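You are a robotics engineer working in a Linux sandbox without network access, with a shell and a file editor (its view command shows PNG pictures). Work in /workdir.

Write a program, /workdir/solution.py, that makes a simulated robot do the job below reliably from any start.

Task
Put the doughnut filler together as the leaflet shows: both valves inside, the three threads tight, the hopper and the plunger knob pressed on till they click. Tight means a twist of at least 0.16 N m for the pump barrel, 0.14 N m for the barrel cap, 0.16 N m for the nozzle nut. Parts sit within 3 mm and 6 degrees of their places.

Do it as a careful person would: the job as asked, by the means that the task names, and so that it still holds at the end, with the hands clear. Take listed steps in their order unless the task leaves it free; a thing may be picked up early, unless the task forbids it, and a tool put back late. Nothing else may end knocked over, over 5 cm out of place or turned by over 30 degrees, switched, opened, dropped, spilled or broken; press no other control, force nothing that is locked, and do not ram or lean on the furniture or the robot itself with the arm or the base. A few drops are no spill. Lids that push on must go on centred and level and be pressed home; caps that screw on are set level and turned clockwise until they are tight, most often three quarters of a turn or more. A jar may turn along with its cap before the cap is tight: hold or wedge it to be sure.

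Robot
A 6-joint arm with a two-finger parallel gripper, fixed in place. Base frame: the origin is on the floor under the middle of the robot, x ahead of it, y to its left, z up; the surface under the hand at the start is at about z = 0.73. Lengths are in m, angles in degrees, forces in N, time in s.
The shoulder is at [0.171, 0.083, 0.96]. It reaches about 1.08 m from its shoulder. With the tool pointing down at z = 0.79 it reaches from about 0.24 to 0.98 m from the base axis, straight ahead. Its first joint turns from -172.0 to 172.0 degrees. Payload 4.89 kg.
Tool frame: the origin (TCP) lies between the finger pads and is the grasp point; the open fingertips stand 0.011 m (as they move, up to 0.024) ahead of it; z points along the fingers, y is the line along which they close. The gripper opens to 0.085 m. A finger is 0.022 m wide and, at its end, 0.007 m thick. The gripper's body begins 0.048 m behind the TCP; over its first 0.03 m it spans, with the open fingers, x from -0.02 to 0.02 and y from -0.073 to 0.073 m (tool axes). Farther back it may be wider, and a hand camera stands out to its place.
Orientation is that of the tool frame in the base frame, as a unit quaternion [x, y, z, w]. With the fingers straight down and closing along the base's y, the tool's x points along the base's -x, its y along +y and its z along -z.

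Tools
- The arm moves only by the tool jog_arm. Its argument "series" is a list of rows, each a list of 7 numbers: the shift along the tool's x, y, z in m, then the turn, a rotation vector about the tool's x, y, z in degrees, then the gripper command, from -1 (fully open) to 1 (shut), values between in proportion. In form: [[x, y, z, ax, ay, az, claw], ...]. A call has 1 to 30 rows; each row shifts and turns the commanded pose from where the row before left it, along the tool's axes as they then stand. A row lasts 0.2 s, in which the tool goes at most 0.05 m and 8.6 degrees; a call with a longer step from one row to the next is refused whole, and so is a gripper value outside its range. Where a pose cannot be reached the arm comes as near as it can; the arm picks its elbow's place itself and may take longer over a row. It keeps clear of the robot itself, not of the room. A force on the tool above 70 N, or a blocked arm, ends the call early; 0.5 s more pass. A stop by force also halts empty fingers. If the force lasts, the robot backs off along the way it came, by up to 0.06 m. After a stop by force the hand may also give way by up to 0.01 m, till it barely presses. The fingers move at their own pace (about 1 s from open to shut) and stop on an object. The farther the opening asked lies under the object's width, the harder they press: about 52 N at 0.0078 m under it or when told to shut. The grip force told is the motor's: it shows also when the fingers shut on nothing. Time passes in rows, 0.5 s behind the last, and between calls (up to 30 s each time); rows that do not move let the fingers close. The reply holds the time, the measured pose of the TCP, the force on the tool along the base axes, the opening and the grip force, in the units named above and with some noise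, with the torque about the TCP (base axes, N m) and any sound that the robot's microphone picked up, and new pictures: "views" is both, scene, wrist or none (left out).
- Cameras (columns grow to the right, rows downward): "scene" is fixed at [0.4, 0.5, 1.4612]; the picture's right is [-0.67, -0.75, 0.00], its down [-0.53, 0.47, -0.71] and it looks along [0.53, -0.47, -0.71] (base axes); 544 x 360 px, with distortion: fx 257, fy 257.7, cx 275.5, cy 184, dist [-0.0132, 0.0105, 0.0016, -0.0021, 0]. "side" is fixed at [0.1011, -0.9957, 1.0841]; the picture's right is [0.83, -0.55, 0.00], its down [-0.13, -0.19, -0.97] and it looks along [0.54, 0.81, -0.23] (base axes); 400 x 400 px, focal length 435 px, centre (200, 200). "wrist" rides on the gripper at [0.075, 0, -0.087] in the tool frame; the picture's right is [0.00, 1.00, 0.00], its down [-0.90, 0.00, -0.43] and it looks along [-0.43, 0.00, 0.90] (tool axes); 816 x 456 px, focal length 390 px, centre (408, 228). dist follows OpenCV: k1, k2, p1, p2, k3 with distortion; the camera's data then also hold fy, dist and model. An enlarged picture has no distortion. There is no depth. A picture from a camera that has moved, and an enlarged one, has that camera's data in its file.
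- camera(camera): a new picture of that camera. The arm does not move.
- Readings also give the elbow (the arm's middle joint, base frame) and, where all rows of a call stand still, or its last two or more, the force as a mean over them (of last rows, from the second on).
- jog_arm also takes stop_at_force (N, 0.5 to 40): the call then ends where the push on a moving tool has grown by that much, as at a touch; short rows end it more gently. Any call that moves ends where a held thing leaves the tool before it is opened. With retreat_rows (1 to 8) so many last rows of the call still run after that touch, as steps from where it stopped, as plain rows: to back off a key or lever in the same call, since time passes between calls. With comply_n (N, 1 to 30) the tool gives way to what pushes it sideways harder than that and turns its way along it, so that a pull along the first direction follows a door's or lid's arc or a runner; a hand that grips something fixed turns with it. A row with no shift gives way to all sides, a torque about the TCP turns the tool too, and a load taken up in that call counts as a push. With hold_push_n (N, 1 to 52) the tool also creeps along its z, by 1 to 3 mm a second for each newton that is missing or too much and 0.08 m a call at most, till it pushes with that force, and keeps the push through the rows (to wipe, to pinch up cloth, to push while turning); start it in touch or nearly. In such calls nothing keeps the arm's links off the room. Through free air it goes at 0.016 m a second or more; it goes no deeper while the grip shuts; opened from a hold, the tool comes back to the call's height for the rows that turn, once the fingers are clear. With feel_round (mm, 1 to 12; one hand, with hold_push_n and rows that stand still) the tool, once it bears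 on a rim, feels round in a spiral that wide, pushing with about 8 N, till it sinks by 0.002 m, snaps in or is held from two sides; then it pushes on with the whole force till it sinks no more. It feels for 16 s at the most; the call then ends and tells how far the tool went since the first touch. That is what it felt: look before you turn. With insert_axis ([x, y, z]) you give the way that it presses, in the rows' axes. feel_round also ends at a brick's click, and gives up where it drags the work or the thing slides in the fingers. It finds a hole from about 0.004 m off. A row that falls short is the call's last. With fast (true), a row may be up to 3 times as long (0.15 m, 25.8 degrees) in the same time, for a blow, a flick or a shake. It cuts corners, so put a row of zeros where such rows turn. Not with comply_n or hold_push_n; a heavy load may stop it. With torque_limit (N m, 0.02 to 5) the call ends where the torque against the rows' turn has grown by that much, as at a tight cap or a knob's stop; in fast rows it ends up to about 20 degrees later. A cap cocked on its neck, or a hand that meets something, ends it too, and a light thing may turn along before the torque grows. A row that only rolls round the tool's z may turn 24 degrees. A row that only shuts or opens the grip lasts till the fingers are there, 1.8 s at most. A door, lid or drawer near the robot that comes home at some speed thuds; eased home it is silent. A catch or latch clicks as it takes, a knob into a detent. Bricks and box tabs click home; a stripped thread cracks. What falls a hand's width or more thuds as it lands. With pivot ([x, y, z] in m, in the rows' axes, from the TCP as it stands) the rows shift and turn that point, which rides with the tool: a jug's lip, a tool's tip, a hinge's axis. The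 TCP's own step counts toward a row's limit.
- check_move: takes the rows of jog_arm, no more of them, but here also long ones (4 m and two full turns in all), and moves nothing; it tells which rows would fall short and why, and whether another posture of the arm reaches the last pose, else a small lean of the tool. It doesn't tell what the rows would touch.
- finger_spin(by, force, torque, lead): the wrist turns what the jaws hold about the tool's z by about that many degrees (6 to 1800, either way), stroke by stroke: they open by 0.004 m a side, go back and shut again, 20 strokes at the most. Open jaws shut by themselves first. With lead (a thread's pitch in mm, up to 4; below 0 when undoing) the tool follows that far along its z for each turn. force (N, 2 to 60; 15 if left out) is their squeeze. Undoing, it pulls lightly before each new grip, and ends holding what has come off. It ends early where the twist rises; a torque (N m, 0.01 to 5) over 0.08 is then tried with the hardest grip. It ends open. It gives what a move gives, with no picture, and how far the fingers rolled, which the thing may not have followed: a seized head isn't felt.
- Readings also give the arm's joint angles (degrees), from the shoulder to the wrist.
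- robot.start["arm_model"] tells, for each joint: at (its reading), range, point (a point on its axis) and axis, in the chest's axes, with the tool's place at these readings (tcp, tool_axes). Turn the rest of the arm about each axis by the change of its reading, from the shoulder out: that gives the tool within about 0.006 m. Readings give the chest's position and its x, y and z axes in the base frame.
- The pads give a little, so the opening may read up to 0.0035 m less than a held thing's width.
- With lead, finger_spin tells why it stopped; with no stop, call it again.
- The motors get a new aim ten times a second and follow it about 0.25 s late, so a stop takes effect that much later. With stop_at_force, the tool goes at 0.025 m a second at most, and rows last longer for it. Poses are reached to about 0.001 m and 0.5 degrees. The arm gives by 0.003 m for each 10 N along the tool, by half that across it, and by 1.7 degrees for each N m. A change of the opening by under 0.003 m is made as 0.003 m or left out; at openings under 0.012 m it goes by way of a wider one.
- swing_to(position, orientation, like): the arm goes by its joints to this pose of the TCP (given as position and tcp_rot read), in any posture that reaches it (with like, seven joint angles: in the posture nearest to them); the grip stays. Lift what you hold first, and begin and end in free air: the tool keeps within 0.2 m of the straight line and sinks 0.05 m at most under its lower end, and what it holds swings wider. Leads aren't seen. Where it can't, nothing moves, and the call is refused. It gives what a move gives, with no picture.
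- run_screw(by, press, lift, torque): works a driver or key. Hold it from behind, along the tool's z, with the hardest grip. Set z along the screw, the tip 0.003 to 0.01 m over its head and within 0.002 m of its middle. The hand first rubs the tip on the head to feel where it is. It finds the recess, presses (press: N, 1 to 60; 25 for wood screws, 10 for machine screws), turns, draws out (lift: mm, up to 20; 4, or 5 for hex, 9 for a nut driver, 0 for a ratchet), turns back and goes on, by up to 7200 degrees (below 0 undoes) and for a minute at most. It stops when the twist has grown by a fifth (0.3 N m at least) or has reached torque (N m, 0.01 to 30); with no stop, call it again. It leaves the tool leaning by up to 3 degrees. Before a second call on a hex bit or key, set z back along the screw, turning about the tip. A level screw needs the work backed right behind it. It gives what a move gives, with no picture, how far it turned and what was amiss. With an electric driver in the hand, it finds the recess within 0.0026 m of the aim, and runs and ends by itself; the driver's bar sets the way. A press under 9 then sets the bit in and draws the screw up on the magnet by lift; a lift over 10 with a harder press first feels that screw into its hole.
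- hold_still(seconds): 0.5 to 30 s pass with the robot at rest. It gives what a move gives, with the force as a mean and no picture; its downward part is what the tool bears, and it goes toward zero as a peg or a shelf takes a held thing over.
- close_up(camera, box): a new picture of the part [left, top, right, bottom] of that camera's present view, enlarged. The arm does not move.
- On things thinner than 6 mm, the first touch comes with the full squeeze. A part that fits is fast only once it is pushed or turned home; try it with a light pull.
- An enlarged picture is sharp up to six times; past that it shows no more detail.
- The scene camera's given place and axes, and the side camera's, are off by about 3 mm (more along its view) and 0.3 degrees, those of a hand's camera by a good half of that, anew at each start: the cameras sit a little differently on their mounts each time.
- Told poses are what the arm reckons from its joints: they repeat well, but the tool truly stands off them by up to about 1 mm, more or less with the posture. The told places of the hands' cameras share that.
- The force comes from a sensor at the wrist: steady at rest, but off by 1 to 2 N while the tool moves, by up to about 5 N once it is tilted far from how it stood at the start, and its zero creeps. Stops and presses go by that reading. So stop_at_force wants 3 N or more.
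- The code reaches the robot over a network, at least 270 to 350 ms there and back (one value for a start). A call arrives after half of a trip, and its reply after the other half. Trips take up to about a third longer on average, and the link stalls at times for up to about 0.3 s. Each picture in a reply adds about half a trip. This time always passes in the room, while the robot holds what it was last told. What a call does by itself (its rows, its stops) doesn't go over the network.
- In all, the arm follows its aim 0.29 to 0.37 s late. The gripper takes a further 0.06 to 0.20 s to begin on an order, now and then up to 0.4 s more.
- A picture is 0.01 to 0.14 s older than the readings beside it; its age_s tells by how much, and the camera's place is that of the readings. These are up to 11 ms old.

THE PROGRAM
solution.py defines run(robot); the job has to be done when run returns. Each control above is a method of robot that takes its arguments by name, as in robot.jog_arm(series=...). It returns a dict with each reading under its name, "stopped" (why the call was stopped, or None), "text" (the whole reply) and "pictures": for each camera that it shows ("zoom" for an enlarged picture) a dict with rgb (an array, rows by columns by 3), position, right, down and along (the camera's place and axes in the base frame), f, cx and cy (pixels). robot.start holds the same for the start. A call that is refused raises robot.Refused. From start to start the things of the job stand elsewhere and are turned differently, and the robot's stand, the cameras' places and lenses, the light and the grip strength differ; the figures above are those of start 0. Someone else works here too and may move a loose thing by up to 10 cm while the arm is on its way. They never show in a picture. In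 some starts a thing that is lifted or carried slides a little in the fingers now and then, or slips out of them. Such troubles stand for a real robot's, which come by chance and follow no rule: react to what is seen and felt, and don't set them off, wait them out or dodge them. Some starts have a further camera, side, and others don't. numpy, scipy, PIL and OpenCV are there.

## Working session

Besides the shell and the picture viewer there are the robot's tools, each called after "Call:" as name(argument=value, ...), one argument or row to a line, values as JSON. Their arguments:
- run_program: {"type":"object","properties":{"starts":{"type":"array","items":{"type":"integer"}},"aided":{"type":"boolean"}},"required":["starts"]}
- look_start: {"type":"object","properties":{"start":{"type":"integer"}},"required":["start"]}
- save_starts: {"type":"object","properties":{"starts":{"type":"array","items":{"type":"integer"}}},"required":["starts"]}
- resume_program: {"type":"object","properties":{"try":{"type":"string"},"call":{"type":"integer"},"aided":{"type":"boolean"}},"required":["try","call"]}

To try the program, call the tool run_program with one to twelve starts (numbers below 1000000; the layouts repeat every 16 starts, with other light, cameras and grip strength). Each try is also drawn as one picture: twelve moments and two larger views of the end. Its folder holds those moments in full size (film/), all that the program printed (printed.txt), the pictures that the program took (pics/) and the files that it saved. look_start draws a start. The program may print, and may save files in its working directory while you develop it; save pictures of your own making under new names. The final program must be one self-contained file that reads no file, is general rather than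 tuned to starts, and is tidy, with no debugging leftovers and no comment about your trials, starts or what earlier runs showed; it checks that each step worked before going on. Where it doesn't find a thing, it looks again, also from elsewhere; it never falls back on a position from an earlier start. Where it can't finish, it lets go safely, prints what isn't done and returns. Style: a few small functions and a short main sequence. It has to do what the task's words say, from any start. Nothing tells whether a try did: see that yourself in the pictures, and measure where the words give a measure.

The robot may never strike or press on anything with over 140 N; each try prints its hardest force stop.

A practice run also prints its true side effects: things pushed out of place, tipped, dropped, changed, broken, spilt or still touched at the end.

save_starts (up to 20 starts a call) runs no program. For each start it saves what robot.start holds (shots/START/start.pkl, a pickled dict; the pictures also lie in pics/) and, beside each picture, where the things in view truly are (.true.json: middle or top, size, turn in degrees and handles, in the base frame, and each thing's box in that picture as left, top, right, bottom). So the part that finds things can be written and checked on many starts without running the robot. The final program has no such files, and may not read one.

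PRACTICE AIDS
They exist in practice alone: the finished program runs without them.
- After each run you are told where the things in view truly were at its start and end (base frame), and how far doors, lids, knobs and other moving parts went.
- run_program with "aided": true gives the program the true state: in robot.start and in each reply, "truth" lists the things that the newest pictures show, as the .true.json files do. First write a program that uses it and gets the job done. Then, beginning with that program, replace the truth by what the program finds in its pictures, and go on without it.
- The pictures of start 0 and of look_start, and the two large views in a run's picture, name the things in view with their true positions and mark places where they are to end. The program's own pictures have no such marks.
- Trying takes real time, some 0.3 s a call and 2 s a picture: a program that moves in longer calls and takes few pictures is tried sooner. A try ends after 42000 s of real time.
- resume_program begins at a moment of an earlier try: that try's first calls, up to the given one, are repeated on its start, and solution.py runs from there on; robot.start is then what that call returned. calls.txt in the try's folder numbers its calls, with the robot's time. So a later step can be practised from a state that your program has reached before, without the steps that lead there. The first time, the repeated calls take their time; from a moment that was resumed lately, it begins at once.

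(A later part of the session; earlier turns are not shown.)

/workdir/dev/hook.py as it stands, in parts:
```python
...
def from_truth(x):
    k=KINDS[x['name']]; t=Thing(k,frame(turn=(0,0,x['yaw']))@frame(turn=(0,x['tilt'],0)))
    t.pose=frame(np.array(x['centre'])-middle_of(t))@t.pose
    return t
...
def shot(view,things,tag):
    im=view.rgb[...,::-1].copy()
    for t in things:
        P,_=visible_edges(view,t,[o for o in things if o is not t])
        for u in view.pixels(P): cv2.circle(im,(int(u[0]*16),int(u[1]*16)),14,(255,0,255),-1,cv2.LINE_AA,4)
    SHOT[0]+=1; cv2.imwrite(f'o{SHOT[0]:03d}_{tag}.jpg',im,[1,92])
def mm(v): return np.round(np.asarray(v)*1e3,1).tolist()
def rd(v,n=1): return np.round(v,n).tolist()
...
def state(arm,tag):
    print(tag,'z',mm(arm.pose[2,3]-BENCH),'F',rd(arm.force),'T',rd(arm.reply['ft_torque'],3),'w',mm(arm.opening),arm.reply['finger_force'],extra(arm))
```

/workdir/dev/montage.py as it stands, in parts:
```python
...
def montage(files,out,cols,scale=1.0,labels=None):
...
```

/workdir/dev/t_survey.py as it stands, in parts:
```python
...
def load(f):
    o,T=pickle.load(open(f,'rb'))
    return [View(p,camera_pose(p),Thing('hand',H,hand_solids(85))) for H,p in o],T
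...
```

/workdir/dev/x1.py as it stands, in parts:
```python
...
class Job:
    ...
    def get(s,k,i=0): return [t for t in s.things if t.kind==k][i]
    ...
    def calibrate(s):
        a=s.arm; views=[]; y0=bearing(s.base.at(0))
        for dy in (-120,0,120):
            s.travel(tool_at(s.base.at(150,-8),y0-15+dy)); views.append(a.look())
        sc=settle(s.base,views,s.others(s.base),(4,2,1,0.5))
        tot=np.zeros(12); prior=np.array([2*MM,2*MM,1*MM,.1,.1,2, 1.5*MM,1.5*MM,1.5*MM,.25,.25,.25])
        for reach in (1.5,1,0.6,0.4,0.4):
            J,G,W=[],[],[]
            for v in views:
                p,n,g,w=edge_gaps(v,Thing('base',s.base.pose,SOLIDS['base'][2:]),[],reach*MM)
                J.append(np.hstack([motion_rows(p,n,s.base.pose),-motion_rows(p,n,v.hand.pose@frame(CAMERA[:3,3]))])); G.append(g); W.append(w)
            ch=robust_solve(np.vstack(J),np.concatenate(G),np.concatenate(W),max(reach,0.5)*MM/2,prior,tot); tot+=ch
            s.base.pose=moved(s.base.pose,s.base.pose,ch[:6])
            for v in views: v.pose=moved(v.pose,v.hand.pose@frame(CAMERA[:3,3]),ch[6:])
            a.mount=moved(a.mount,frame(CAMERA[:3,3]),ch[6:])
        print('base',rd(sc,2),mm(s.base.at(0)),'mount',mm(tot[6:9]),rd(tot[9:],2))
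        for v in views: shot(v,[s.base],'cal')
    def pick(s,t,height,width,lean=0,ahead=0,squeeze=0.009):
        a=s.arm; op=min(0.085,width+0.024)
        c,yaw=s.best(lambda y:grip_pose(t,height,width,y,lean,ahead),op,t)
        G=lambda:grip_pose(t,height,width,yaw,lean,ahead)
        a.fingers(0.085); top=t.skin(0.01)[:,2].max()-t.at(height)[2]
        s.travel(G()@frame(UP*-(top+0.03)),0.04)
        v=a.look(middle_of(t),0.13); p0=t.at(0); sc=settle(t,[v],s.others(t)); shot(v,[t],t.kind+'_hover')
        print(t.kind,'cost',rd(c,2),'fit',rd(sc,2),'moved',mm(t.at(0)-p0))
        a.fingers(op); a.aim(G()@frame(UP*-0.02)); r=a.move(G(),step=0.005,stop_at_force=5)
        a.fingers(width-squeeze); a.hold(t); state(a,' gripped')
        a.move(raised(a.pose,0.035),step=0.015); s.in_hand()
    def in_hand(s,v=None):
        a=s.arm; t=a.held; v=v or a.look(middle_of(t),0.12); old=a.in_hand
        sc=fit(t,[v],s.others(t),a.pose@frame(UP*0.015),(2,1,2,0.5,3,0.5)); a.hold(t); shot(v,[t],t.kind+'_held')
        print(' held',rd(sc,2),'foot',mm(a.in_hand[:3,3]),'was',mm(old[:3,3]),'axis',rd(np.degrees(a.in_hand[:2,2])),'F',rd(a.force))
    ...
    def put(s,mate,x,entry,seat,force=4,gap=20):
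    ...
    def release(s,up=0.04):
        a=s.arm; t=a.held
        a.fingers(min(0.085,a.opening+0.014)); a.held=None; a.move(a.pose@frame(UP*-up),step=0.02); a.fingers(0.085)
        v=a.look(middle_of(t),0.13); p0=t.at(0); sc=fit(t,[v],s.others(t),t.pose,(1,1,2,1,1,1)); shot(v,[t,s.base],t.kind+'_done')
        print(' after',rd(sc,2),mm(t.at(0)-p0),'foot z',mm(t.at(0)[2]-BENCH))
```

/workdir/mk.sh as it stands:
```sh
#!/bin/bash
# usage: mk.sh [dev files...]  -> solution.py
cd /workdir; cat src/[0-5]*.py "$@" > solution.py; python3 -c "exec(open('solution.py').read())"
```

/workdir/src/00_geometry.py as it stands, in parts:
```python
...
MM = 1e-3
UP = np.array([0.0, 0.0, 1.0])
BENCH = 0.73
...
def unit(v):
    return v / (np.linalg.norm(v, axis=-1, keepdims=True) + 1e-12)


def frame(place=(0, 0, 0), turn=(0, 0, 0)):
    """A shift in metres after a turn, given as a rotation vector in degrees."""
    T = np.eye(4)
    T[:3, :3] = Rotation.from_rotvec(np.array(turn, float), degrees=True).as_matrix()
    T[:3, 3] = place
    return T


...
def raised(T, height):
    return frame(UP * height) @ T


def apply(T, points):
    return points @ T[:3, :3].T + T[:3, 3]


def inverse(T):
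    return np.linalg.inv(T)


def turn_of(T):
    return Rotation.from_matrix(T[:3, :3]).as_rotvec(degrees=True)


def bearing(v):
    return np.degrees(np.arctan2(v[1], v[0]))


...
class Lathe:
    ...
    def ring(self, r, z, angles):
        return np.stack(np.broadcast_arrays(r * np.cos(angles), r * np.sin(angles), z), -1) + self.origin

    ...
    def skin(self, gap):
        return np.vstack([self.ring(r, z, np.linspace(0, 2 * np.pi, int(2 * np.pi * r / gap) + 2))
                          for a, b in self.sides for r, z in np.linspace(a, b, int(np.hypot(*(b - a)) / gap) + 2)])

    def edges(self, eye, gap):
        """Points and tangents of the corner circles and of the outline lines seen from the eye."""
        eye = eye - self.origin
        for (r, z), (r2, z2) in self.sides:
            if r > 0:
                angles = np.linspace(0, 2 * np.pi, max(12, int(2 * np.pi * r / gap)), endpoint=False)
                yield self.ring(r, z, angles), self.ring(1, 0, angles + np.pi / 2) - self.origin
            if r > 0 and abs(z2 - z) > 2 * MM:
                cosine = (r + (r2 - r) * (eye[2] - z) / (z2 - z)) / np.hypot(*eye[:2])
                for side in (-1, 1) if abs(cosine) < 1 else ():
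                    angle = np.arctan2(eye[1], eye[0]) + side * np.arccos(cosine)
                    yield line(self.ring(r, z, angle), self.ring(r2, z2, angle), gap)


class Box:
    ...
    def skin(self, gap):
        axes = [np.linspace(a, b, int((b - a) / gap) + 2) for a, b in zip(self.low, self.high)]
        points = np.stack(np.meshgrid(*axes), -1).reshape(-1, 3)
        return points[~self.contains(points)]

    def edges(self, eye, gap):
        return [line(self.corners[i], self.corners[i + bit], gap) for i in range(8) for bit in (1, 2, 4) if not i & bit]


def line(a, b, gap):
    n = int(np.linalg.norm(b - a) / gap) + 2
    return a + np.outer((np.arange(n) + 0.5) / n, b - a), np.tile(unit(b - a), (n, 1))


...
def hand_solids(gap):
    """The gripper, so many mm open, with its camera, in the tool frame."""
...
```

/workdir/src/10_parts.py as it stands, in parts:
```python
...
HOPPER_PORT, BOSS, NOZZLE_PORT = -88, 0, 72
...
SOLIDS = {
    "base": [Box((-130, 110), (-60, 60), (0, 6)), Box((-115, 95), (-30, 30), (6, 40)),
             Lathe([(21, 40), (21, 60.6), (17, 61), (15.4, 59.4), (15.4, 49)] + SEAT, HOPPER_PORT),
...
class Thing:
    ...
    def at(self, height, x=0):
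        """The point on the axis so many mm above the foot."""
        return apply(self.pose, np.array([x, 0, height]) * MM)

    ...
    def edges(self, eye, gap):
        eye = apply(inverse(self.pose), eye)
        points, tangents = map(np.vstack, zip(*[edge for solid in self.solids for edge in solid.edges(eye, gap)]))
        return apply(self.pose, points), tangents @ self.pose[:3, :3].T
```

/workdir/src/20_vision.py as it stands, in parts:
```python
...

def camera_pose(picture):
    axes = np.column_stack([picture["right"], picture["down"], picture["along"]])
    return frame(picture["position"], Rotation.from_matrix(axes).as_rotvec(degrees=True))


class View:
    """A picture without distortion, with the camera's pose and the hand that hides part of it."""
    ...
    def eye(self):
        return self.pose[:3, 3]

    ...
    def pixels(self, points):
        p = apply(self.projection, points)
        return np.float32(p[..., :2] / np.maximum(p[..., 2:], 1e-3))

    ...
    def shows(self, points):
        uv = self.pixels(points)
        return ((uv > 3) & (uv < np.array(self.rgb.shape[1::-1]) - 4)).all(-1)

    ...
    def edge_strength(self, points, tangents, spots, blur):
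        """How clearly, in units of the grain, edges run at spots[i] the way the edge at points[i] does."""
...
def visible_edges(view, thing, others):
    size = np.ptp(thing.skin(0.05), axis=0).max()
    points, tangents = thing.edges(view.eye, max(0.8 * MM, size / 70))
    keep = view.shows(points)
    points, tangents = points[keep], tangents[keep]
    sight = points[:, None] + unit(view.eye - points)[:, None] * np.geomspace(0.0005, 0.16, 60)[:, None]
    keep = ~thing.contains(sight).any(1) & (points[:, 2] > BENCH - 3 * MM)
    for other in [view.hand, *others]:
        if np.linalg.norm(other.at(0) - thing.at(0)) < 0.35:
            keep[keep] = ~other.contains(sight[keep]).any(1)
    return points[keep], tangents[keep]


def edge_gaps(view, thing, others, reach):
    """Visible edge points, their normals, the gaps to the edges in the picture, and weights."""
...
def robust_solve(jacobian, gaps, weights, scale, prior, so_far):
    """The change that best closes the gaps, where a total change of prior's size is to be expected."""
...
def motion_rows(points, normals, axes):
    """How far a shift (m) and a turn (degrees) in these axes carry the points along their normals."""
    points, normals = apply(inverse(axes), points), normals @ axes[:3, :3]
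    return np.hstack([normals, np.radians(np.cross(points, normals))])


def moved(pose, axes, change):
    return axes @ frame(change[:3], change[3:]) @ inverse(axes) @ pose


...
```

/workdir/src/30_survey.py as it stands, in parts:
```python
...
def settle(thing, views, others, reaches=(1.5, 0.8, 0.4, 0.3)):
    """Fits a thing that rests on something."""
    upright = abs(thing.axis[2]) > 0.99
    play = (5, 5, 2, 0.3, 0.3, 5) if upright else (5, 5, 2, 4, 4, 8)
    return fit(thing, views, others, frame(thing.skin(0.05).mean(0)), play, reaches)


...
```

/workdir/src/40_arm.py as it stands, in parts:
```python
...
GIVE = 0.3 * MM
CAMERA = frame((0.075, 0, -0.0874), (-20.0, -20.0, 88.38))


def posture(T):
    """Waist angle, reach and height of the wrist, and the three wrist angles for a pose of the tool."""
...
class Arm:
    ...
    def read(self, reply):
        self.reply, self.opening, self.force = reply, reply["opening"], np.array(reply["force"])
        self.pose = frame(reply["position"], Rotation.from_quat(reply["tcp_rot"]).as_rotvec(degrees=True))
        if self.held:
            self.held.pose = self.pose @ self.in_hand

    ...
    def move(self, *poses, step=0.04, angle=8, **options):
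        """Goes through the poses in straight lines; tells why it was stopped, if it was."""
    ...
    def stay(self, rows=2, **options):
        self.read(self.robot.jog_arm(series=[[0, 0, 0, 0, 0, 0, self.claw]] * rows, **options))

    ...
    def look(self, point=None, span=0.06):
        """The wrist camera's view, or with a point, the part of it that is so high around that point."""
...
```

Call:
run_program(
  starts=[0,5],
  aided=true,
)

```text
start 0: the program ran to its end; ended at 187 s after 90 calls; force stops 0; side effects: none; picture: runs/010_start0/film.png
truly, at the start (base frame, m): filler base middle [0.576, -0.226, 0.76], turned -24.0 degrees; valve middle [0.779, 0.03, 0.748], turned 116.0 degrees; valve middle [0.687, -0.079, 0.748], turned 26.0 degrees; piston middle [0.734, -0.4, 0.791], turned -105.0 degrees; return spring middle [0.634, -0.546, 0.745], turned -73.0 degrees; filling nozzle middle [0.531, -0.548, 0.772], turned -78.0 degrees; hopper lid middle [0.434, 0.149, 0.747], turned -16.0 degrees; pump barrel middle [0.371, -0.397, 0.749], turned -177.0 degrees; barrel cap middle [0.768, -0.27, 0.738], turned 102.0 degrees; plunger knob middle [0.532, -0.378, 0.744], turned 149.0 degrees; nozzle nut middle [0.812, -0.461, 0.738], turned -2.0 degrees; hopper middle [0.666, 0.129, 0.776], turned 142.0 degrees
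truly, at the end (base frame, m): filler base middle [0.576, -0.226, 0.76], turned -24.0 degrees; valve middle [0.507, -0.195, 0.789], turned 86.0 degrees; valve middle [0.653, -0.261, 0.789], turned 6.0 degrees; piston middle [0.734, -0.4, 0.791], turned -105.0 degrees; return spring middle [0.634, -0.546, 0.745], turned -73.0 degrees; filling nozzle middle [0.531, -0.548, 0.772], turned -78.0 degrees; hopper lid middle [0.434, 0.149, 0.747], turned -16.0 degrees; pump barrel middle [0.371, -0.397, 0.749], turned -177.0 degrees; barrel cap middle [0.768, -0.27, 0.738], turned 102.0 degrees; plunger knob middle [0.532, -0.378, 0.744], turned 149.0 degrees; nozzle nut middle [0.812, -0.461, 0.738], turned -2.0 degrees; hopper middle [0.666, 0.129, 0.776], turned 142.0 degrees; piston holder middle [0.734, -0.4, 0.741], turned -105.0 degrees; leaflet middle [0.917, -0.168, 0.863], turned -91.0 degrees; draining board middle [0.648, 0.04, 0.739], turned -90.0 degrees; order ticket middle [0.598, -0.618, 0.769], turned -90.0 degrees
base 0.51 [585.8, -231.7, 733.5] mount [0.1, 0.4, 0.1] [-0.09, -0.02, -0.03]
bench tcp z 24.3 F [0.3, 0.1, 0.3]
plate tcp z 34.5 F [0.7, 0.6, 0.5]
block tcp z 64.1 F [0.3, 0.1, 0.6]
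boss tcp z 74.4 F [0.2, 0.3, 0.3]
hport tcp z 85.2 F [0.2, 0.1, 0.3]
nport tcp z 79.3 F [-0.3, 0.4, 0.5]
valve cost 0.01 fit 0.75 moved [-0.4, -0.3, 2.1]
 gripped z 49.0 F [0.7, 0.3, 0.6] T [-0.05, 0.1, 0.01] w 11.9 35.5 mean force: [0.5, 0.25, 0.69]
 held 0.0 foot [0.3, 1.1, 46.9] was [0.3, 1.1, 46.9] axis [-0.0, -0.5] F [-0.1, -0.2, 0.0]
 held 0.0 foot [0.3, 1.1, 46.9] was [0.3, 1.1, 46.9] axis [-0.0, -0.5] F [0.6, 0.6, -0.4]
 mate 0.0 0.4 moved [-0.1, 0.2, 0.4]
 off [-0.1, -0.8, -0.4]
 set z 95.6 F [2.5, 1.0, -2.5] T [0.11, 0.04, 0.0] w 11.9 35.6 stopped in row 11: the force on the tool changed by as much as was asked; the commanded pose now lies on the row's line, as far along as the tool got
 foot at 48.7 off [1.9, 0.7]
 pressed z 89.7 F [-0.4, 5.8, 24.9] T [0.12, 0.02, 0.0] w 11.9 35.7 mean force: [0.5, 4.85, 18.74]
 eased z 89.6 F [2.4, 3.1, 9.5] T [-0.02, -0.05, 0.0] w 11.9 35.5 
 held 0.0 foot [0.3, 1.1, 46.9] was [0.3, 1.1, 46.9] axis [-0.0, -0.5] F [2.3, 3.2, 9.0]
 after 0.89 [-0.8, -1.4, 0.3] foot z 43.0
valve cost 0.0 fit 0.59 moved [0.2, -0.5, 1.8]
 gripped z 48.4 F [0.3, 0.4, 0.5] T [-0.07, 0.04, 0.02] w 11.9 41.9 mean force: [0.28, 0.53, 0.57]
 held 0.0 foot [0.0, -0.3, 46.6] was [0.0, -0.3, 46.6] axis [0.2, -0.3] F [0.5, 0.3, -0.4]
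 held 0.0 foot [0.0, -0.3, 46.6] was [0.0, -0.3, 46.6] axis [0.2, -0.3] F [0.5, 0.5, 0.3]
 mate 0.02 0.61 moved [1.3, -0.5, 0.2]
 off [-0.2, 0.7, -0.3]
 set z 95.6 F [0.9, 0.7, 0.5] T [-0.11, 0.14, 0.02] w 11.9 42.2 stopped in row 8: the force on the tool changed by as much as was asked; the commanded pose now lies on the row's line, as far along as the tool got
 foot at 49.0 off [0.5, 1.2]
 pressed z 89.5 F [-4.8, 3.7, 25.8] T [0.04, 0.13, 0.03] w 11.9 41.7 mean force: [-3.08, 3.01, 19.63]
 eased z 89.5 F [-1.3, 2.1, 12.1] T [-0.1, 0.11, 0.04] w 11.9 41.9 
 held 0.0 foot [0.0, -0.3, 46.6] was [0.0, -0.3, 46.6] axis [0.2, -0.3] F [-1.3, 2.0, 12.1]
 after 0.73 [-0.5, -0.2, 2.3] foot z 45.2

start 5: the program ran to its end; ended at 305 s after 173 calls; force stops 0; side effects: none; picture: runs/010_start5/film.png
truly, at the start (base frame, m): filler base middle [0.578, -0.185, 0.76], turned -90.0 degrees; valve middle [0.401, -0.106, 0.748], turned 109.0 degrees; valve middle [0.762, 0.111, 0.748], turned -167.0 degrees; piston middle [0.636, -0.45, 0.791], turned -69.0 degrees; return spring middle [0.545, -0.369, 0.745], turned 165.0 degrees; filling nozzle middle [0.721, -0.44, 0.772], turned -171.0 degrees; hopper lid middle [0.73, 0.29, 0.747], turned -71.0 degrees; pump barrel middle [0.453, -0.191, 0.749], turned 135.0 degrees; barrel cap middle [0.48, -0.419, 0.738], turned -150.0 degrees; plunger knob middle [0.56, -0.473, 0.744], turned 102.0 degrees; nozzle nut middle [0.663, -0.353, 0.738], turned -61.0 degrees; hopper middle [0.704, -0.168, 0.77], turned -2.0 degrees; leaflet middle [0.867, -0.185, 0.863], turned -90.0 degrees; piston holder middle [0.636, -0.45, 0.741], turned -69.0 degrees; draining board middle [0.598, 0.04, 0.739], turned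 -90.0 degrees
truly, at the end (base frame, m): filler base middle [0.578, -0.185, 0.76], turned -90.0 degrees; valve middle [0.401, -0.105, 0.748], turned 109.0 degrees; valve middle [0.762, 0.111, 0.748], turned -167.0 degrees; piston middle [0.636, -0.45, 0.791], turned -69.0 degrees; return spring middle [0.544, -0.369, 0.745], turned 166.0 degrees; filling nozzle middle [0.721, -0.438, 0.772], turned -173.0 degrees; hopper lid middle [0.73, 0.291, 0.747], turned -71.0 degrees; pump barrel middle [0.453, -0.191, 0.749], turned 135.0 degrees; barrel cap middle [0.481, -0.42, 0.738], turned -156.0 degrees; plunger knob middle [0.561, -0.473, 0.744], turned 103.0 degrees; nozzle nut middle [0.664, -0.353, 0.738], turned -61.0 degrees; hopper middle [0.704, -0.168, 0.77], turned -2.0 degrees; piston holder middle [0.636, -0.45, 0.741], turned -69.0 degrees; order ticket middle [0.548, -0.618, 0.769], turned -90.0 degrees; ticket holder middle [0.548, -0.618, 0.742], turned -90.0 degrees; leaflet middle [0.867, -0.185, 0.863], turned -90.0 degrees
s [0.6, -0.2] F [-0.2, 0.4, -0.3]
it found no way there; nothing moved
it found no way there; nothing moved
it found no way there; nothing moved
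it found no way there; nothing moved
nozzle cost 0.02 fit 0.74 moved [-0.8, 2.3, 2.3]
 gripped z 73.3 F [0.1, 0.4, 0.2] T [-0.04, 0.04, 0.01] w 7.6 60.0 mean force: [-0.02, 0.3, 0.1]
 held 0.73 foot [-0.9, 0.7, 73.2] was [0.3, 0.7, 71.0] axis [1.7, -0.2] F [-0.2, 0.0, -0.8]
it found no way there; nothing moved
it found no way there; nothing moved
it found no way there; nothing moved
it found no way there; nothing moved
nut cost 0.01 fit 0.9 moved [0.5, 0.8, 0.5]
 gripped z 27.7 F [0.1, 0.3, 1.0] T [-0.02, 0.01, 0.0] w 41.6 48.4 mean force: [0.41, 0.35, 0.85]
 held 0.0 foot [0.0, -0.4, 27.2] was [0.0, -0.4, 27.2] axis [-0.1, 0.1] F [0.3, -0.3, -0.2]
it found no way there; nothing moved
it found no way there; nothing moved
it found no way there; nothing moved
it found no way there; nothing moved
cap cost 0.01 fit 0.0 moved [0.0, 0.0, 0.0]
 gripped z 26.3 F [0.2, 0.4, 0.2] T [-0.08, 0.01, -0.03] w 48.1 50.7 mean force: [-0.04, 0.3, 0.22]
 held 0.0 foot [0.1, -0.3, 26.3] was [0.1, -0.3, 26.3] axis [-0.1, 0.2] F [-0.2, 0.2, -0.4]
it found no way there; nothing moved
it found no way there; nothing moved
it found no way there; nothing moved
it found no way there; nothing moved
knob cost 0.12 fit 0.0 moved [-0.1, 1.4, -0.1]
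 gripped z 39.5 F [0.4, 0.0, 0.2] T [0.04, 0.08, -0.01] w 38.9 58.3 mean force: [0.39, 0.12, 0.28]
 held 0.0 foot [0.3, 0.0, 40.1] was [0.3, 0.0, 40.1] axis [-0.0, -0.1] F [0.2, 0.9, -1.0]
it found no way there; nothing moved
it found no way there; nothing moved
it found no way there; nothing moved
it found no way there; nothing moved
lid cost 0.01 fit 0.75 moved [-1.0, 1.0, -0.5]
 gripped z 43.9 F [-0.1, 0.4, -0.1] T [-0.06, -0.02, 0.0] w 25.6 52.2 mean force: [-0.03, 0.19, 0.12]
 held 0.98 foot [-0.3, -0.1, 44.4] was [-0.4, -0.2, 44.4] axis [-0.0, -0.2] F [-0.2, 0.2, -1.6]
it found no way there; nothing moved
it found no way there; nothing moved
it found no way there; nothing moved
it found no way there; nothing moved
spring cost 0.0 fit 0.72 moved [-0.6, 0.9, 1.6]
 gripped z 40.6 F [0.2, 0.1, -0.2] T [-0.03, 0.03, 0.01] w 17.6 44.9 mean force: [-0.1, -0.01, -0.12]
 held 0.0 foot [0.0, 0.5, 39.0] was [0.0, 0.5, 39.0] axis [0.1, -0.5] F [-0.1, -0.1, -0.9]
it found no way there; nothing moved
it found no way there; nothing moved
it found no way there; nothing moved
it found no way there; nothing moved
```

```bash
cd /workdir && cat > dev/off.py <<'E'
import sys,glob,json,os
exec(''.join(open(f).read() for f in sorted(glob.glob('/workdir/src/[0-5]*.py')))+open('/workdir/dev/hook.py').read())
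def pic_view(f,gap=85):
    p=json.load(open(f[:-4]+'.json')); p['rgb']=cv2.imread(f)[...,::-1].copy(); C=camera_pose(p)
    return View(p,C,Thing('hand',C@inverse(CAMERA),hand_solids(gap)))
def draw(view,things,scale=1,crop=None):
    im=cv2.resize(view.rgb[...,::-1],None,fx=scale,fy=scale,interpolation=cv2.INTER_CUBIC)
    for t in things:
        P,_=visible_edges(view,t,[o for o in things if o is not t])
        for u in (view.pixels(P)+0.5)*scale-0.5: cv2.circle(im,(int(u[0]*16),int(u[1]*16)),12,(255,0,255),-1,cv2.LINE_AA,4)
    if crop is not None:
        c=np.int32(view.pixels(crop[0])*scale); h=crop[1]
        im=cv2.copyMakeBorder(im,h,h,h,h,0)[max(c[1],0):c[1]+2*h,max(c[0],0):c[0]+2*h]
    return im
sys.path.insert(0,'/workdir/dev'); from montage import montage
E
sed -i 's/Box((-130, 110), (-60, 60), (0, 6)), Box((-115, 95), (-30, 30), (6, 40))/Box((-130, 110), (-60, 60), (0, 10)), Box((-115, 95), (-30, 30), (10, 40))/' src/10_parts.py
python3 - <<'E'
exec(open('/workdir/dev/off.py').read())
V=[pic_view(f) for f in sorted(glob.glob('runs/010_start0/pics/*wrist.png'))[1:4]]
b=from_truth({'name':'filler base','centre':[0.576,-0.226,0.7605],'yaw':-24,'tilt':0})
print(mm(b.at(0)))
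ims=[draw(v,[b],4,(b.at(50,x),190)) for v in V for x in (-88,0,72,100)]
montage(ims,'tmp/a.png',4)
E
```

```text
[585.1, -230.1, 730.0]
```

View /workdir/tmp/a.png

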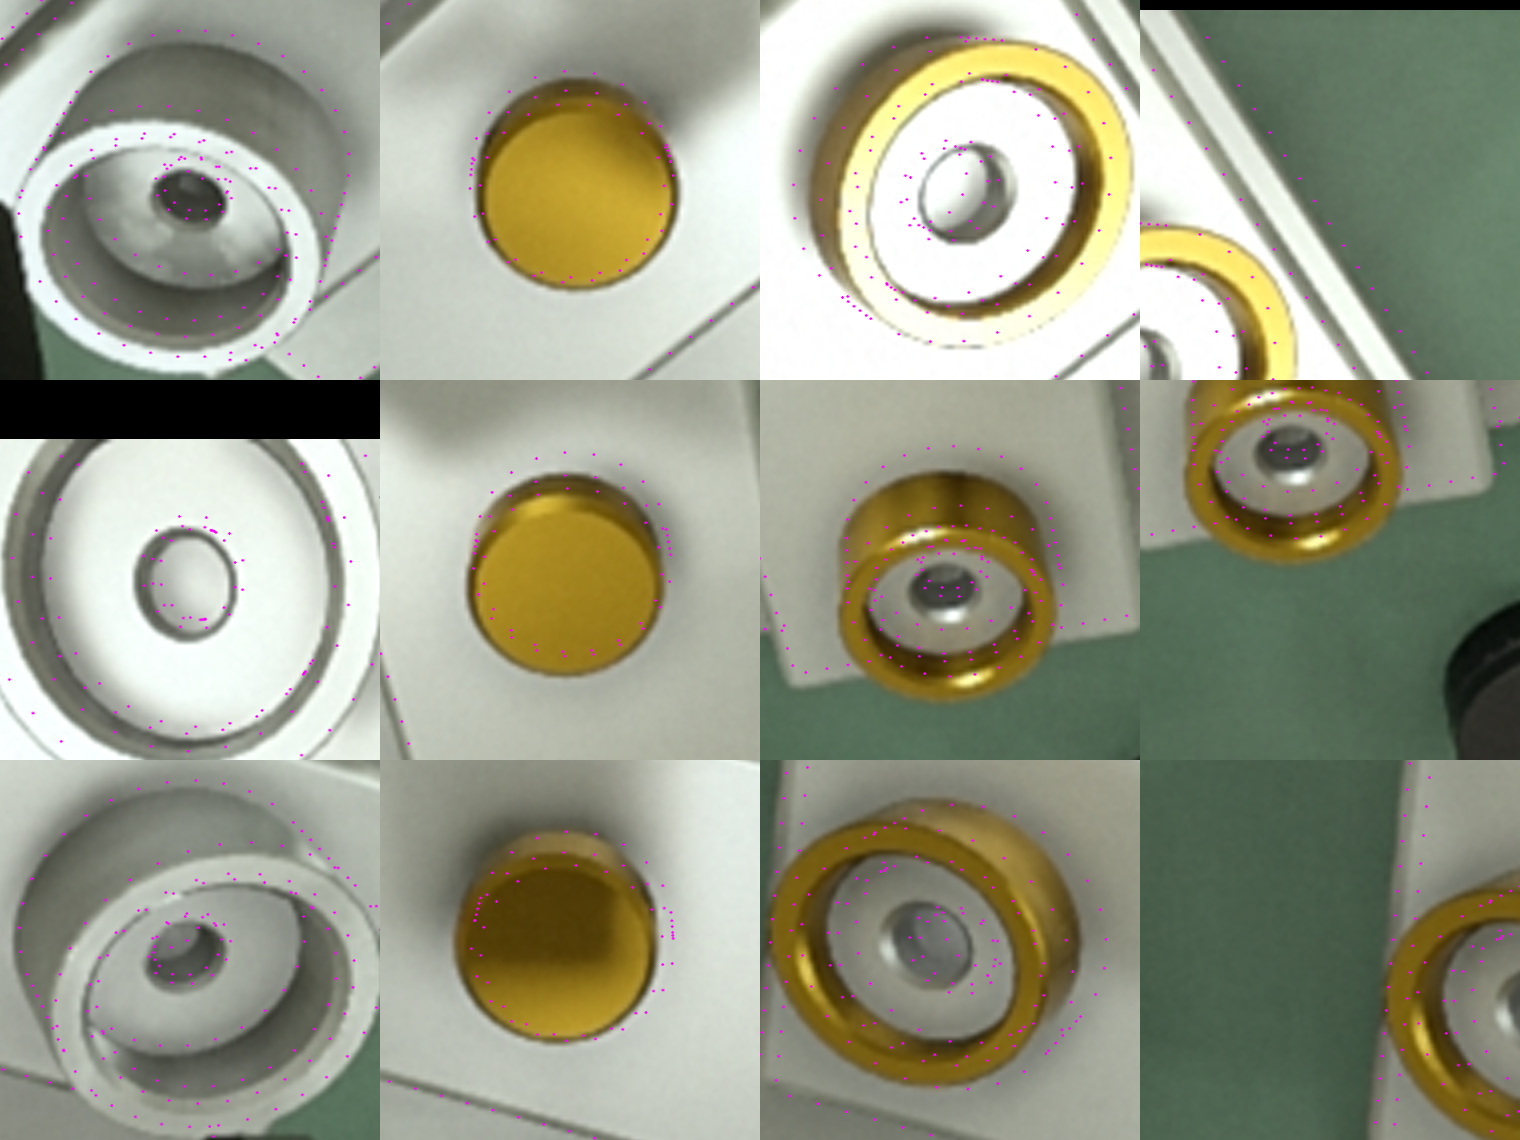

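```bash
cd /workdir && python3 - <<'E'
s=open('src/00_geometry.py').read()
s=s.replace("    def edges(self, eye, gap):\n        \"\"\"Points and","    def edges(self, eye):\n        \"\"\"Points and")
s=s.replace("max(12, int(2 * np.pi * r / gap)), endpoint=False)","int(np.clip(6000 * r, 30, 100)), endpoint=False)")
s=s.replace("yield line(self.ring(r, z, angle), self.ring(r2, z2, angle), gap)","yield line(self.ring(r, z, angle), self.ring(r2, z2, angle), 1.2 * MM)")
s=s.replace("    def edges(self, eye, gap):\n        return [line(self.corners[i], self.corners[i + bit], gap)","    def edges(self, eye):\n        return [line(self.corners[i], self.corners[i + bit], 5 * MM)")
open('src/00_geometry.py','w').write(s)
s=open('src/10_parts.py').read()
s=s.replace("def edges(self, eye, gap)","def edges(self, eye)").replace("solid.edges(eye, gap)","solid.edges(eye)")
open('src/10_parts.py','w').write(s)
s=open('src/20_vision.py').read()
s=s.replace("""    size = np.ptp(thing.skin(0.05), axis=0).max()
    points, tangents = thing.edges(view.eye, max(0.8 * MM, size / 70))
""","""    points, tangents = thing.edges(view.eye)
""")
s=s.replace("""    sight = points[:, None] + unit(view.eye - points)[:, None] * np.geomspace(0.0005, 0.16, 60)[:, None]
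""","""    clear = np.linalg.norm(view.eye - points, axis=1).min(initial=0.25) - 0.03
    sight = points[:, None] + unit(view.eye - points)[:, None] * np.geomspace(0.0005, clear, 60)[:, None]
""")
s+='''

def calibrate(base, views):
    """Fits the base, and the camera's seat on the hand, to views from several sides; gives the seat's correction."""
    prior = np.array([5 * MM, 5 * MM, 0.05 * MM, 0.02, 0.02, 3, 2 * MM, 2 * MM, 2.5 * MM, 0.2, 0.2, 0.2])
    mount, total, lens = np.eye(4), np.zeros(12), frame(CAMERA[:3, 3])
    for reach in (3, 2, 1.5, 1, 0.7, 0.5, 0.4, 0.3):
        ports, rows = Thing("base", base.pose, base.solids[2:]), []
        for view in views:
            points, normals, gaps, weights = edge_gaps(view, base if reach > 1 else ports, [base], reach * MM)
            rows.append(np.column_stack([motion_rows(points, normals, base.pose),
                                         -motion_rows(points, normals, view.hand.pose @ lens), gaps, weights]))
        rows = np.vstack(rows)
        change = robust_solve(rows[:, :12], rows[:, 12], rows[:, 13], reach * MM / 2, prior, total)
        base.pose, mount, total = moved(base.pose, base.pose, change), moved(mount, lens, change[6:]), total + change
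        for view in views:
            view.pose = moved(view.pose, view.hand.pose @ lens, change[6:])
    return mount
'''
s=s.replace("frame(change[:3], change[3:])","frame(change[:3], change[3:6])")
s=s.replace("def camera_pose(picture):","CAMERA = frame((0.075, 0, -0.0874), (-20.0, -20.0, 88.38))\n\n\ndef camera_pose(picture):")
open('src/20_vision.py','w').write(s)
s=open('src/40_arm.py').read()
s=s.replace("CAMERA = frame((0.075, 0, -0.0874), (-20.0, -20.0, 88.38))\n","")
open('src/40_arm.py','w').write(s)
E
python3 - <<'E'
exec(open('/workdir/dev/off.py').read())
for run in ('009','010'):
  for k in range(3):
    V=[pic_view(f) for f in sorted(glob.glob(f'runs/{run}_start0/pics/*wrist.png'))[1:4]]
    rng=np.random.default_rng(k)
    b=from_truth({'name':'filler base','centre':np.array([0.576,-0.226,0.7605])+np.r_[rng.normal(size=2)*0.002,0],'yaw':-24+rng.normal(),'tilt':0})
    t0=time.time(); M=calibrate(b,V)
    print(mm(b.at(0)),rd(bearing(b.pose[:3,0]),2),mm(apply(M,CAMERA[:3,3])-CAMERA[:3,3]),rd(turn_of(M),2),mm(apply(M,UP*0.04)-UP*0.04),rd(time.time()-t0))
ims=[draw(v,[b],4,(b.at(50,x),190)) for v in V for x in (-88,0,72,100)]
montage(ims,'tmp/a.png',4)
E
```

```text
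[586.1, -231.0, 730.0] -24.25 [0.4, 1.4, 3.9] [0.16, -0.14, -0.03] [0.1, 1.1, 3.8] 1.1
[585.9, -229.4, 730.0] -23.32 [0.2, 1.3, 1.6] [0.14, 0.16, -0.02] [0.5, 1.0, 1.8] 1.1
[586.1, -231.0, 730.0] -24.25 [0.4, 1.4, 3.9] [0.16, -0.14, -0.02] [0.1, 1.1, 3.8] 1.1
[586.0, -231.3, 730.0] -24.29 [-0.1, 0.4, 3.5] [-0.09, 0.06, -0.04] [0.0, 0.7, 3.6] 1.2
[585.9, -229.6, 730.0] -23.36 [-0.2, 0.3, 1.6] [-0.12, 0.27, -0.02] [0.4, 0.6, 1.9] 1.2
[586.0, -231.3, 730.0] -24.3 [-0.2, 0.4, 3.5] [-0.09, 0.06, -0.04] [-0.0, 0.7, 3.6] 1.2
```

View /workdir/tmp/a.png

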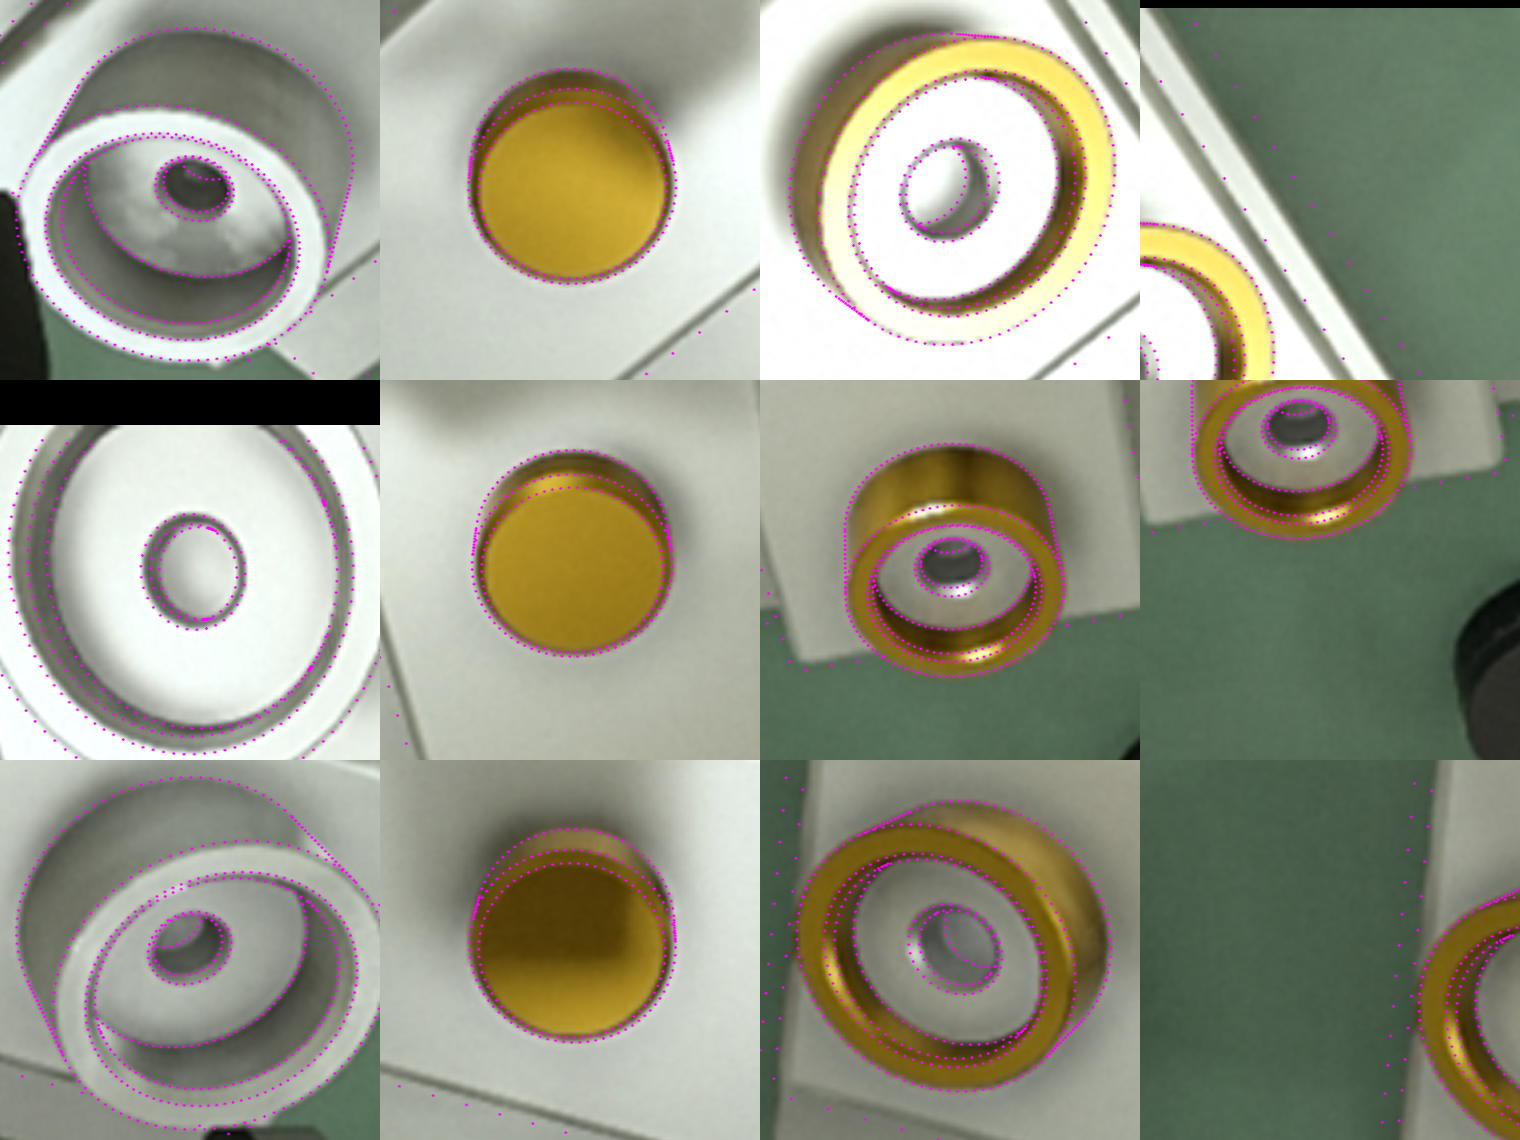

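```bash
cd /workdir && python3 - <<'E'
exec(open('/workdir/dev/off.py').read())
V=[pic_view(f) for f in sorted(glob.glob(f'runs/010_start0/pics/*wrist.png'))[1:4]]
b=from_truth({'name':'filler base','centre':np.array([0.577,-0.227,0.7605]),'yaw':-24.3,'tilt':0})
M=calibrate(b,V); print(mm(b.at(0)))
# strength profiles of straight edges
def prof(a,bb,dirn,rng):
    out=[]
    P,T=line(np.array(a)*MM,np.array(bb)*MM,2*MM); P=apply(b.pose,P); T=T@b.pose[:3,:3].T; d=b.pose[:3,:3]@np.array(dirn)
    for v in V:
        k=v.shows(P)
        if k.sum()<10: continue
        s=v.edge_strength(P[k],T[k],P[k][:,None]+d*rng[:,None]*MM,1); s=np.mean(s/(4+s),0)
        pk=[i for i in range(1,len(s)-1) if s[i]>s[i-1] and s[i]>=s[i+1] and s[i]>0.3]
        side=(apply(inverse(b.pose),v.eye)/MM)@np.array(dirn)
        out.append(f'[eye {side:.0f}: '+' '.join(f'{rng[i]:.1f}({s[i]:.1f})' for i in pk)+']')
    return ' '.join(out)
r=np.arange(-8,8,0.1)
for sgn in (1,-1):
    print('block y',sgn,prof((-100,0,40),(80,0,40),(0,sgn,0),r+28))
    print('plate y',sgn,prof((-100,0,10),(80,0,10),(0,sgn,0),r+60))
print('block x+',prof((0,-22,40),(0,22,40),(1,0,0),r+93)); print('block x-',prof((0,-22,40),(0,22,40),(-1,0,0),r+113))
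print('plate x+',prof((0,-52,10),(0,52,10),(1,0,0),r+110)); print('plate x-',prof((0,-52,10),(0,52,10),(-1,0,0),r+130))
E
```

```text
[586.0, -231.3, 730.0]
block y 1 [eye 55: 28.2(1.0) 33.1(0.8)] [eye 17: 28.3(0.9) 29.7(0.7) 29.9(0.7) 35.5(0.3) 35.7(0.3)] [eye -71: 27.4(0.9) 29.2(0.7)]
plate y 1 [eye 55: 58.5(0.9) 58.8(0.9) 62.0(0.7)] [eye 17: 59.3(0.9) 61.9(0.5)] [eye -71: 58.3(1.0)]
block y -1 [eye -55: 27.6(1.0) 28.5(0.7) 29.5(0.9)] [eye -17: 27.6(1.0) 28.5(0.7) 28.7(0.7) 29.6(0.8)] [eye 71: 27.3(0.6) 28.7(1.0) 31.0(0.7) 35.1(0.8)]
plate y -1 [eye -55: 59.1(1.0)] [eye -17: 58.6(1.0)] [eye 71: 57.3(0.4) 59.5(1.0)]
block x+ [eye 42: 85.4(0.3) 86.5(0.3) 93.1(1.0) 94.7(1.0) 97.8(1.0)] [eye -82: 91.0(0.4) 92.4(0.5) 93.0(0.5) 93.2(0.5) 94.5(0.4) 95.0(0.4) 95.3(0.4) 95.8(0.3) 96.2(0.3) 100.4(0.4)] [eye 14: 94.3(0.9) 94.8(0.8)]
block x- [eye -42: 109.3(0.3) 110.0(0.3) 113.3(0.4) 114.3(0.4) 115.3(0.3) 116.3(0.4) 117.9(0.3) 118.2(0.3) 118.6(0.4) 119.2(0.4) 119.8(0.4) 120.7(0.4)] [eye 82: ] [eye -14: 116.9(0.6) 118.6(0.5)]
plate x+ [eye 42: 102.9(0.6) 106.5(0.7)] [eye -82: 105.8(0.3) 106.9(0.4) 107.5(0.4)] [eye 14: 106.9(0.9) 107.2(0.9)]
plate x- [eye -42: 130.2(0.4) 130.5(0.3) 131.1(0.4) 131.5(0.4) 132.3(0.4)] [eye 82: ] [eye -14: 130.7(0.3) 131.0(0.3) 131.7(0.3) 131.9(0.3) 137.3(0.4) 137.5(0.4) 137.7(0.4)]
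```

```bash
cd /workdir && sed -i 's/Box((-130, 110), (-60, 60), (0, 10)), Box((-115, 95), (-30, 30), (10, 40))/Box((-131.3, 107.3), (-59.2, 59.2), (0, 10)), Box((-118, 94.2), (-29.1, 29.1), (10, 40))/' src/10_parts.py
python3 - <<'E'
s=open('/workdir/dev/x1.py').read()
i=s.index("        sc=settle(s.base"); j=s.index("    def pick(")
s=s[:i]+"""        a.mount=calibrate(s.base,views); print('base',mm(s.base.at(0)),'mount',mm(apply(a.mount,UP*0.04)-UP*0.04),rd(turn_of(a.mount),2))
"""+s[j:]
s=s.replace("(2,1,2,0.5,3,0.5))","(2,0.5,2,0.3,3,0.3))")
s+='''    def press(s,F,rows=8):
        a=s.arm; ax=(a.pose[:3,:3].T@-UP).tolist()
        a.stay(rows,hold_push_n=F,insert_axis=ax); state(a,' pressed'); print(' foot at',mm(a.held.at(0)[2]-BENCH))
    def ease(s):
        a=s.arm
        for _ in range(3):
            if a.force[2]<1.5: break
            a.move(raised(a.pose,(a.force[2]-0.5)*GIVE)); a.stay(2)
        state(a,' eased')
'''
open('/workdir/dev/x1.py','w').write(s)
E
cat > dev/m3.py <<'E'
def run(robot):
    j=Job(robot); a=j.arm
    j.calibrate()
    for i,x in enumerate((HOPPER_PORT,NOZZLE_PORT)):
        j.pick(j.get('valve',i),23,0.012); j.put(j.base,x,61 if i==0 else 55,41,force=15); j.ease(); j.release()
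    j.pick(j.get('nozzle'),47,0.0074); j.put(j.base,NOZZLE_PORT,78,55,force=15); j.ease(); j.release(0.06)
    n=j.get('nut'); j.pick(n,5,0.0414,-30,-4); j.put(j.get('nozzle'),0,84,-10,force=8,gap=8)
    ax=j.base.at(52,NOZZLE_PORT); print('posture',rd(posture(a.pose)))
    for k in range(12):
        piv=apply(inverse(a.pose),ax); rv=a.pose[:3,:3].T@(-UP*7.5)
        a.read(robot.jog_arm(series=[[0,0,0,*rv.tolist(),a.claw]]*2+[[0,0,0,0,0,0,a.claw]]*2,pivot=piv.tolist(),torque_limit=0.4)); state(a,f' turn{k}')
        if a.reply['stopped']: break
    shot(a.look(ax,0.1),[],'turned')
E
./mk.sh dev/hook.py dev/x1.py dev/m3.py
```

```text
(no output)
```

Call:
run_program(
  starts=[0],
  aided=true,
)

```text
start 0: the program crashed; ended at 253 s after 144 calls; force stops 0; side effects: none; picture: runs/011_start0/film.png
truly, at the start (base frame, m): filler base middle [0.576, -0.226, 0.76], turned -24.0 degrees; valve middle [0.779, 0.03, 0.748], turned 116.0 degrees; valve middle [0.687, -0.079, 0.748], turned 26.0 degrees; piston middle [0.734, -0.4, 0.791], turned -105.0 degrees; return spring middle [0.634, -0.546, 0.745], turned -73.0 degrees; filling nozzle middle [0.531, -0.548, 0.772], turned -78.0 degrees; hopper lid middle [0.434, 0.149, 0.747], turned -16.0 degrees; pump barrel middle [0.371, -0.397, 0.749], turned -177.0 degrees; barrel cap middle [0.768, -0.27, 0.738], turned 102.0 degrees; plunger knob middle [0.532, -0.378, 0.744], turned 149.0 degrees; nozzle nut middle [0.812, -0.461, 0.738], turned -2.0 degrees; hopper middle [0.666, 0.129, 0.776], turned 142.0 degrees
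truly, at the end (base frame, m): filler base middle [0.576, -0.226, 0.76], turned -24.0 degrees; valve middle [0.506, -0.195, 0.789], turned 85.0 degrees; valve middle [0.653, -0.261, 0.789], turned 6.0 degrees; piston middle [0.734, -0.4, 0.791], turned -105.0 degrees; return spring middle [0.634, -0.546, 0.745], turned -73.0 degrees; filling nozzle middle [0.653, -0.261, 0.827], turned -58.0 degrees; hopper lid middle [0.434, 0.149, 0.747], turned -16.0 degrees; pump barrel middle [0.371, -0.397, 0.749], turned -177.0 degrees; barrel cap middle [0.768, -0.27, 0.738], turned 102.0 degrees; plunger knob middle [0.532, -0.378, 0.744], turned 149.0 degrees; nozzle nut middle [0.812, -0.461, 0.738], turned -2.0 degrees; hopper middle [0.666, 0.129, 0.776], turned 142.0 degrees
.3, 1.4] T [-0.01, 0.02, 0.01] w 11.9 37.5 stopped in row 14: the force on the tool changed by as much as was asked; the commanded pose now lies on the row's line, as far along as the tool got
 after 0.8 [0.3, -0.5, 1.3] foot z 40.8
nozzle cost 0.0 fit 0.8 moved [-0.5, 0.3, 0.9]
 gripped z 72.2 F [0.2, -0.1, 0.5] T [0.02, 0.04, 0.01] w 7.7 51.9 mean force: [0.28, 0.0, 0.19]
 held 0.65 foot [-0.4, -0.2, 72.1] was [0.1, 0.2, 71.3] axis [0.6, 0.7] F [0.4, -0.2, -0.4]
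 held 0.72 foot [0.9, -0.3, 69.9] was [-0.4, -0.2, 72.1] axis [0.7, 0.9] F [0.8, -0.2, -0.1]
 mate 0.02 0.7 moved [-0.2, -0.2, -0.1]
 off [0.1, 0.7, 0.3]
 set z 127.1 F [0.8, 0.3, 0.9] T [-0.06, 0.03, 0.02] w 7.7 52.0 stopped in row 18: the force on the tool changed by as much as was asked; the commanded pose now lies on the row's line, as far along as the tool got
 foot at 57.2 off [0.3, 0.5]
 eased z 127.1 F [0.8, 0.3, 0.9] T [-0.06, 0.03, 0.02] w 7.7 52.0 stopped in row 18: the force on the tool changed by as much as was asked; the commanded pose now lies on the row's line, as far along as the tool got
 after 0.74 [-0.8, -0.4, 1.0] foot z 58.3
nut cost inf fit 0.1 moved [-0.1, -0.1, 0.1]
 gripped z 519.8 F [0.6, 0.4, 0.6] T [-0.06, 0.09, 0.0] w 32.5 0.0 mean force: [0.6, 0.6, 0.5]
 held 0.05 foot [-608.6, 397.9, 467.0] was [-608.1, 398.6, 466.9] axis [3.5, -2.5] F [0.4, 0.8, 0.5]
 held 0.0 foot [-608.6, 397.9, 467.0] was [-608.6, 397.9, 467.0] axis [3.5, -2.5] F [0.5, 0.8, 0.6]
 mate 0.49 0.38 moved [-0.3, -2.1, -0.1]
 off [161.6, -199.3, -146.3]
 set z 412.1 F [-0.3, -0.3, 0.5] T [0.04, -0.03, 0.02] w 32.5 0.1 
 foot at -107.8 off [160.2, -197.5]
posture [-96.7, 0.5, 0.4, -0.8, 4.2, -65.3]
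Traceback (most recent call last):
  File "solution.py", line 744, in run
    a.read(robot.jog_arm(series=[[0,0,0,*rv.tolist(),a.claw]]*2+[[0,0,0,0,0,0,a.claw]]*2,pivot=piv.tolist(),torque_limit=0.4)); state(a,f' turn{k}')
           ~~~~~~~~~~~~~^^^^^^^^^^^^^^^^^^^^^^^^^^^^^^^^^^^^^^^^^^^^^^^^^^^^^^^^^^^^^^^^^^^^^^^^^^^^^^^^^^^^^^^^^^^^^^^^^^^^^
Refused: row 1 steps farther than a row can; nothing moved
```

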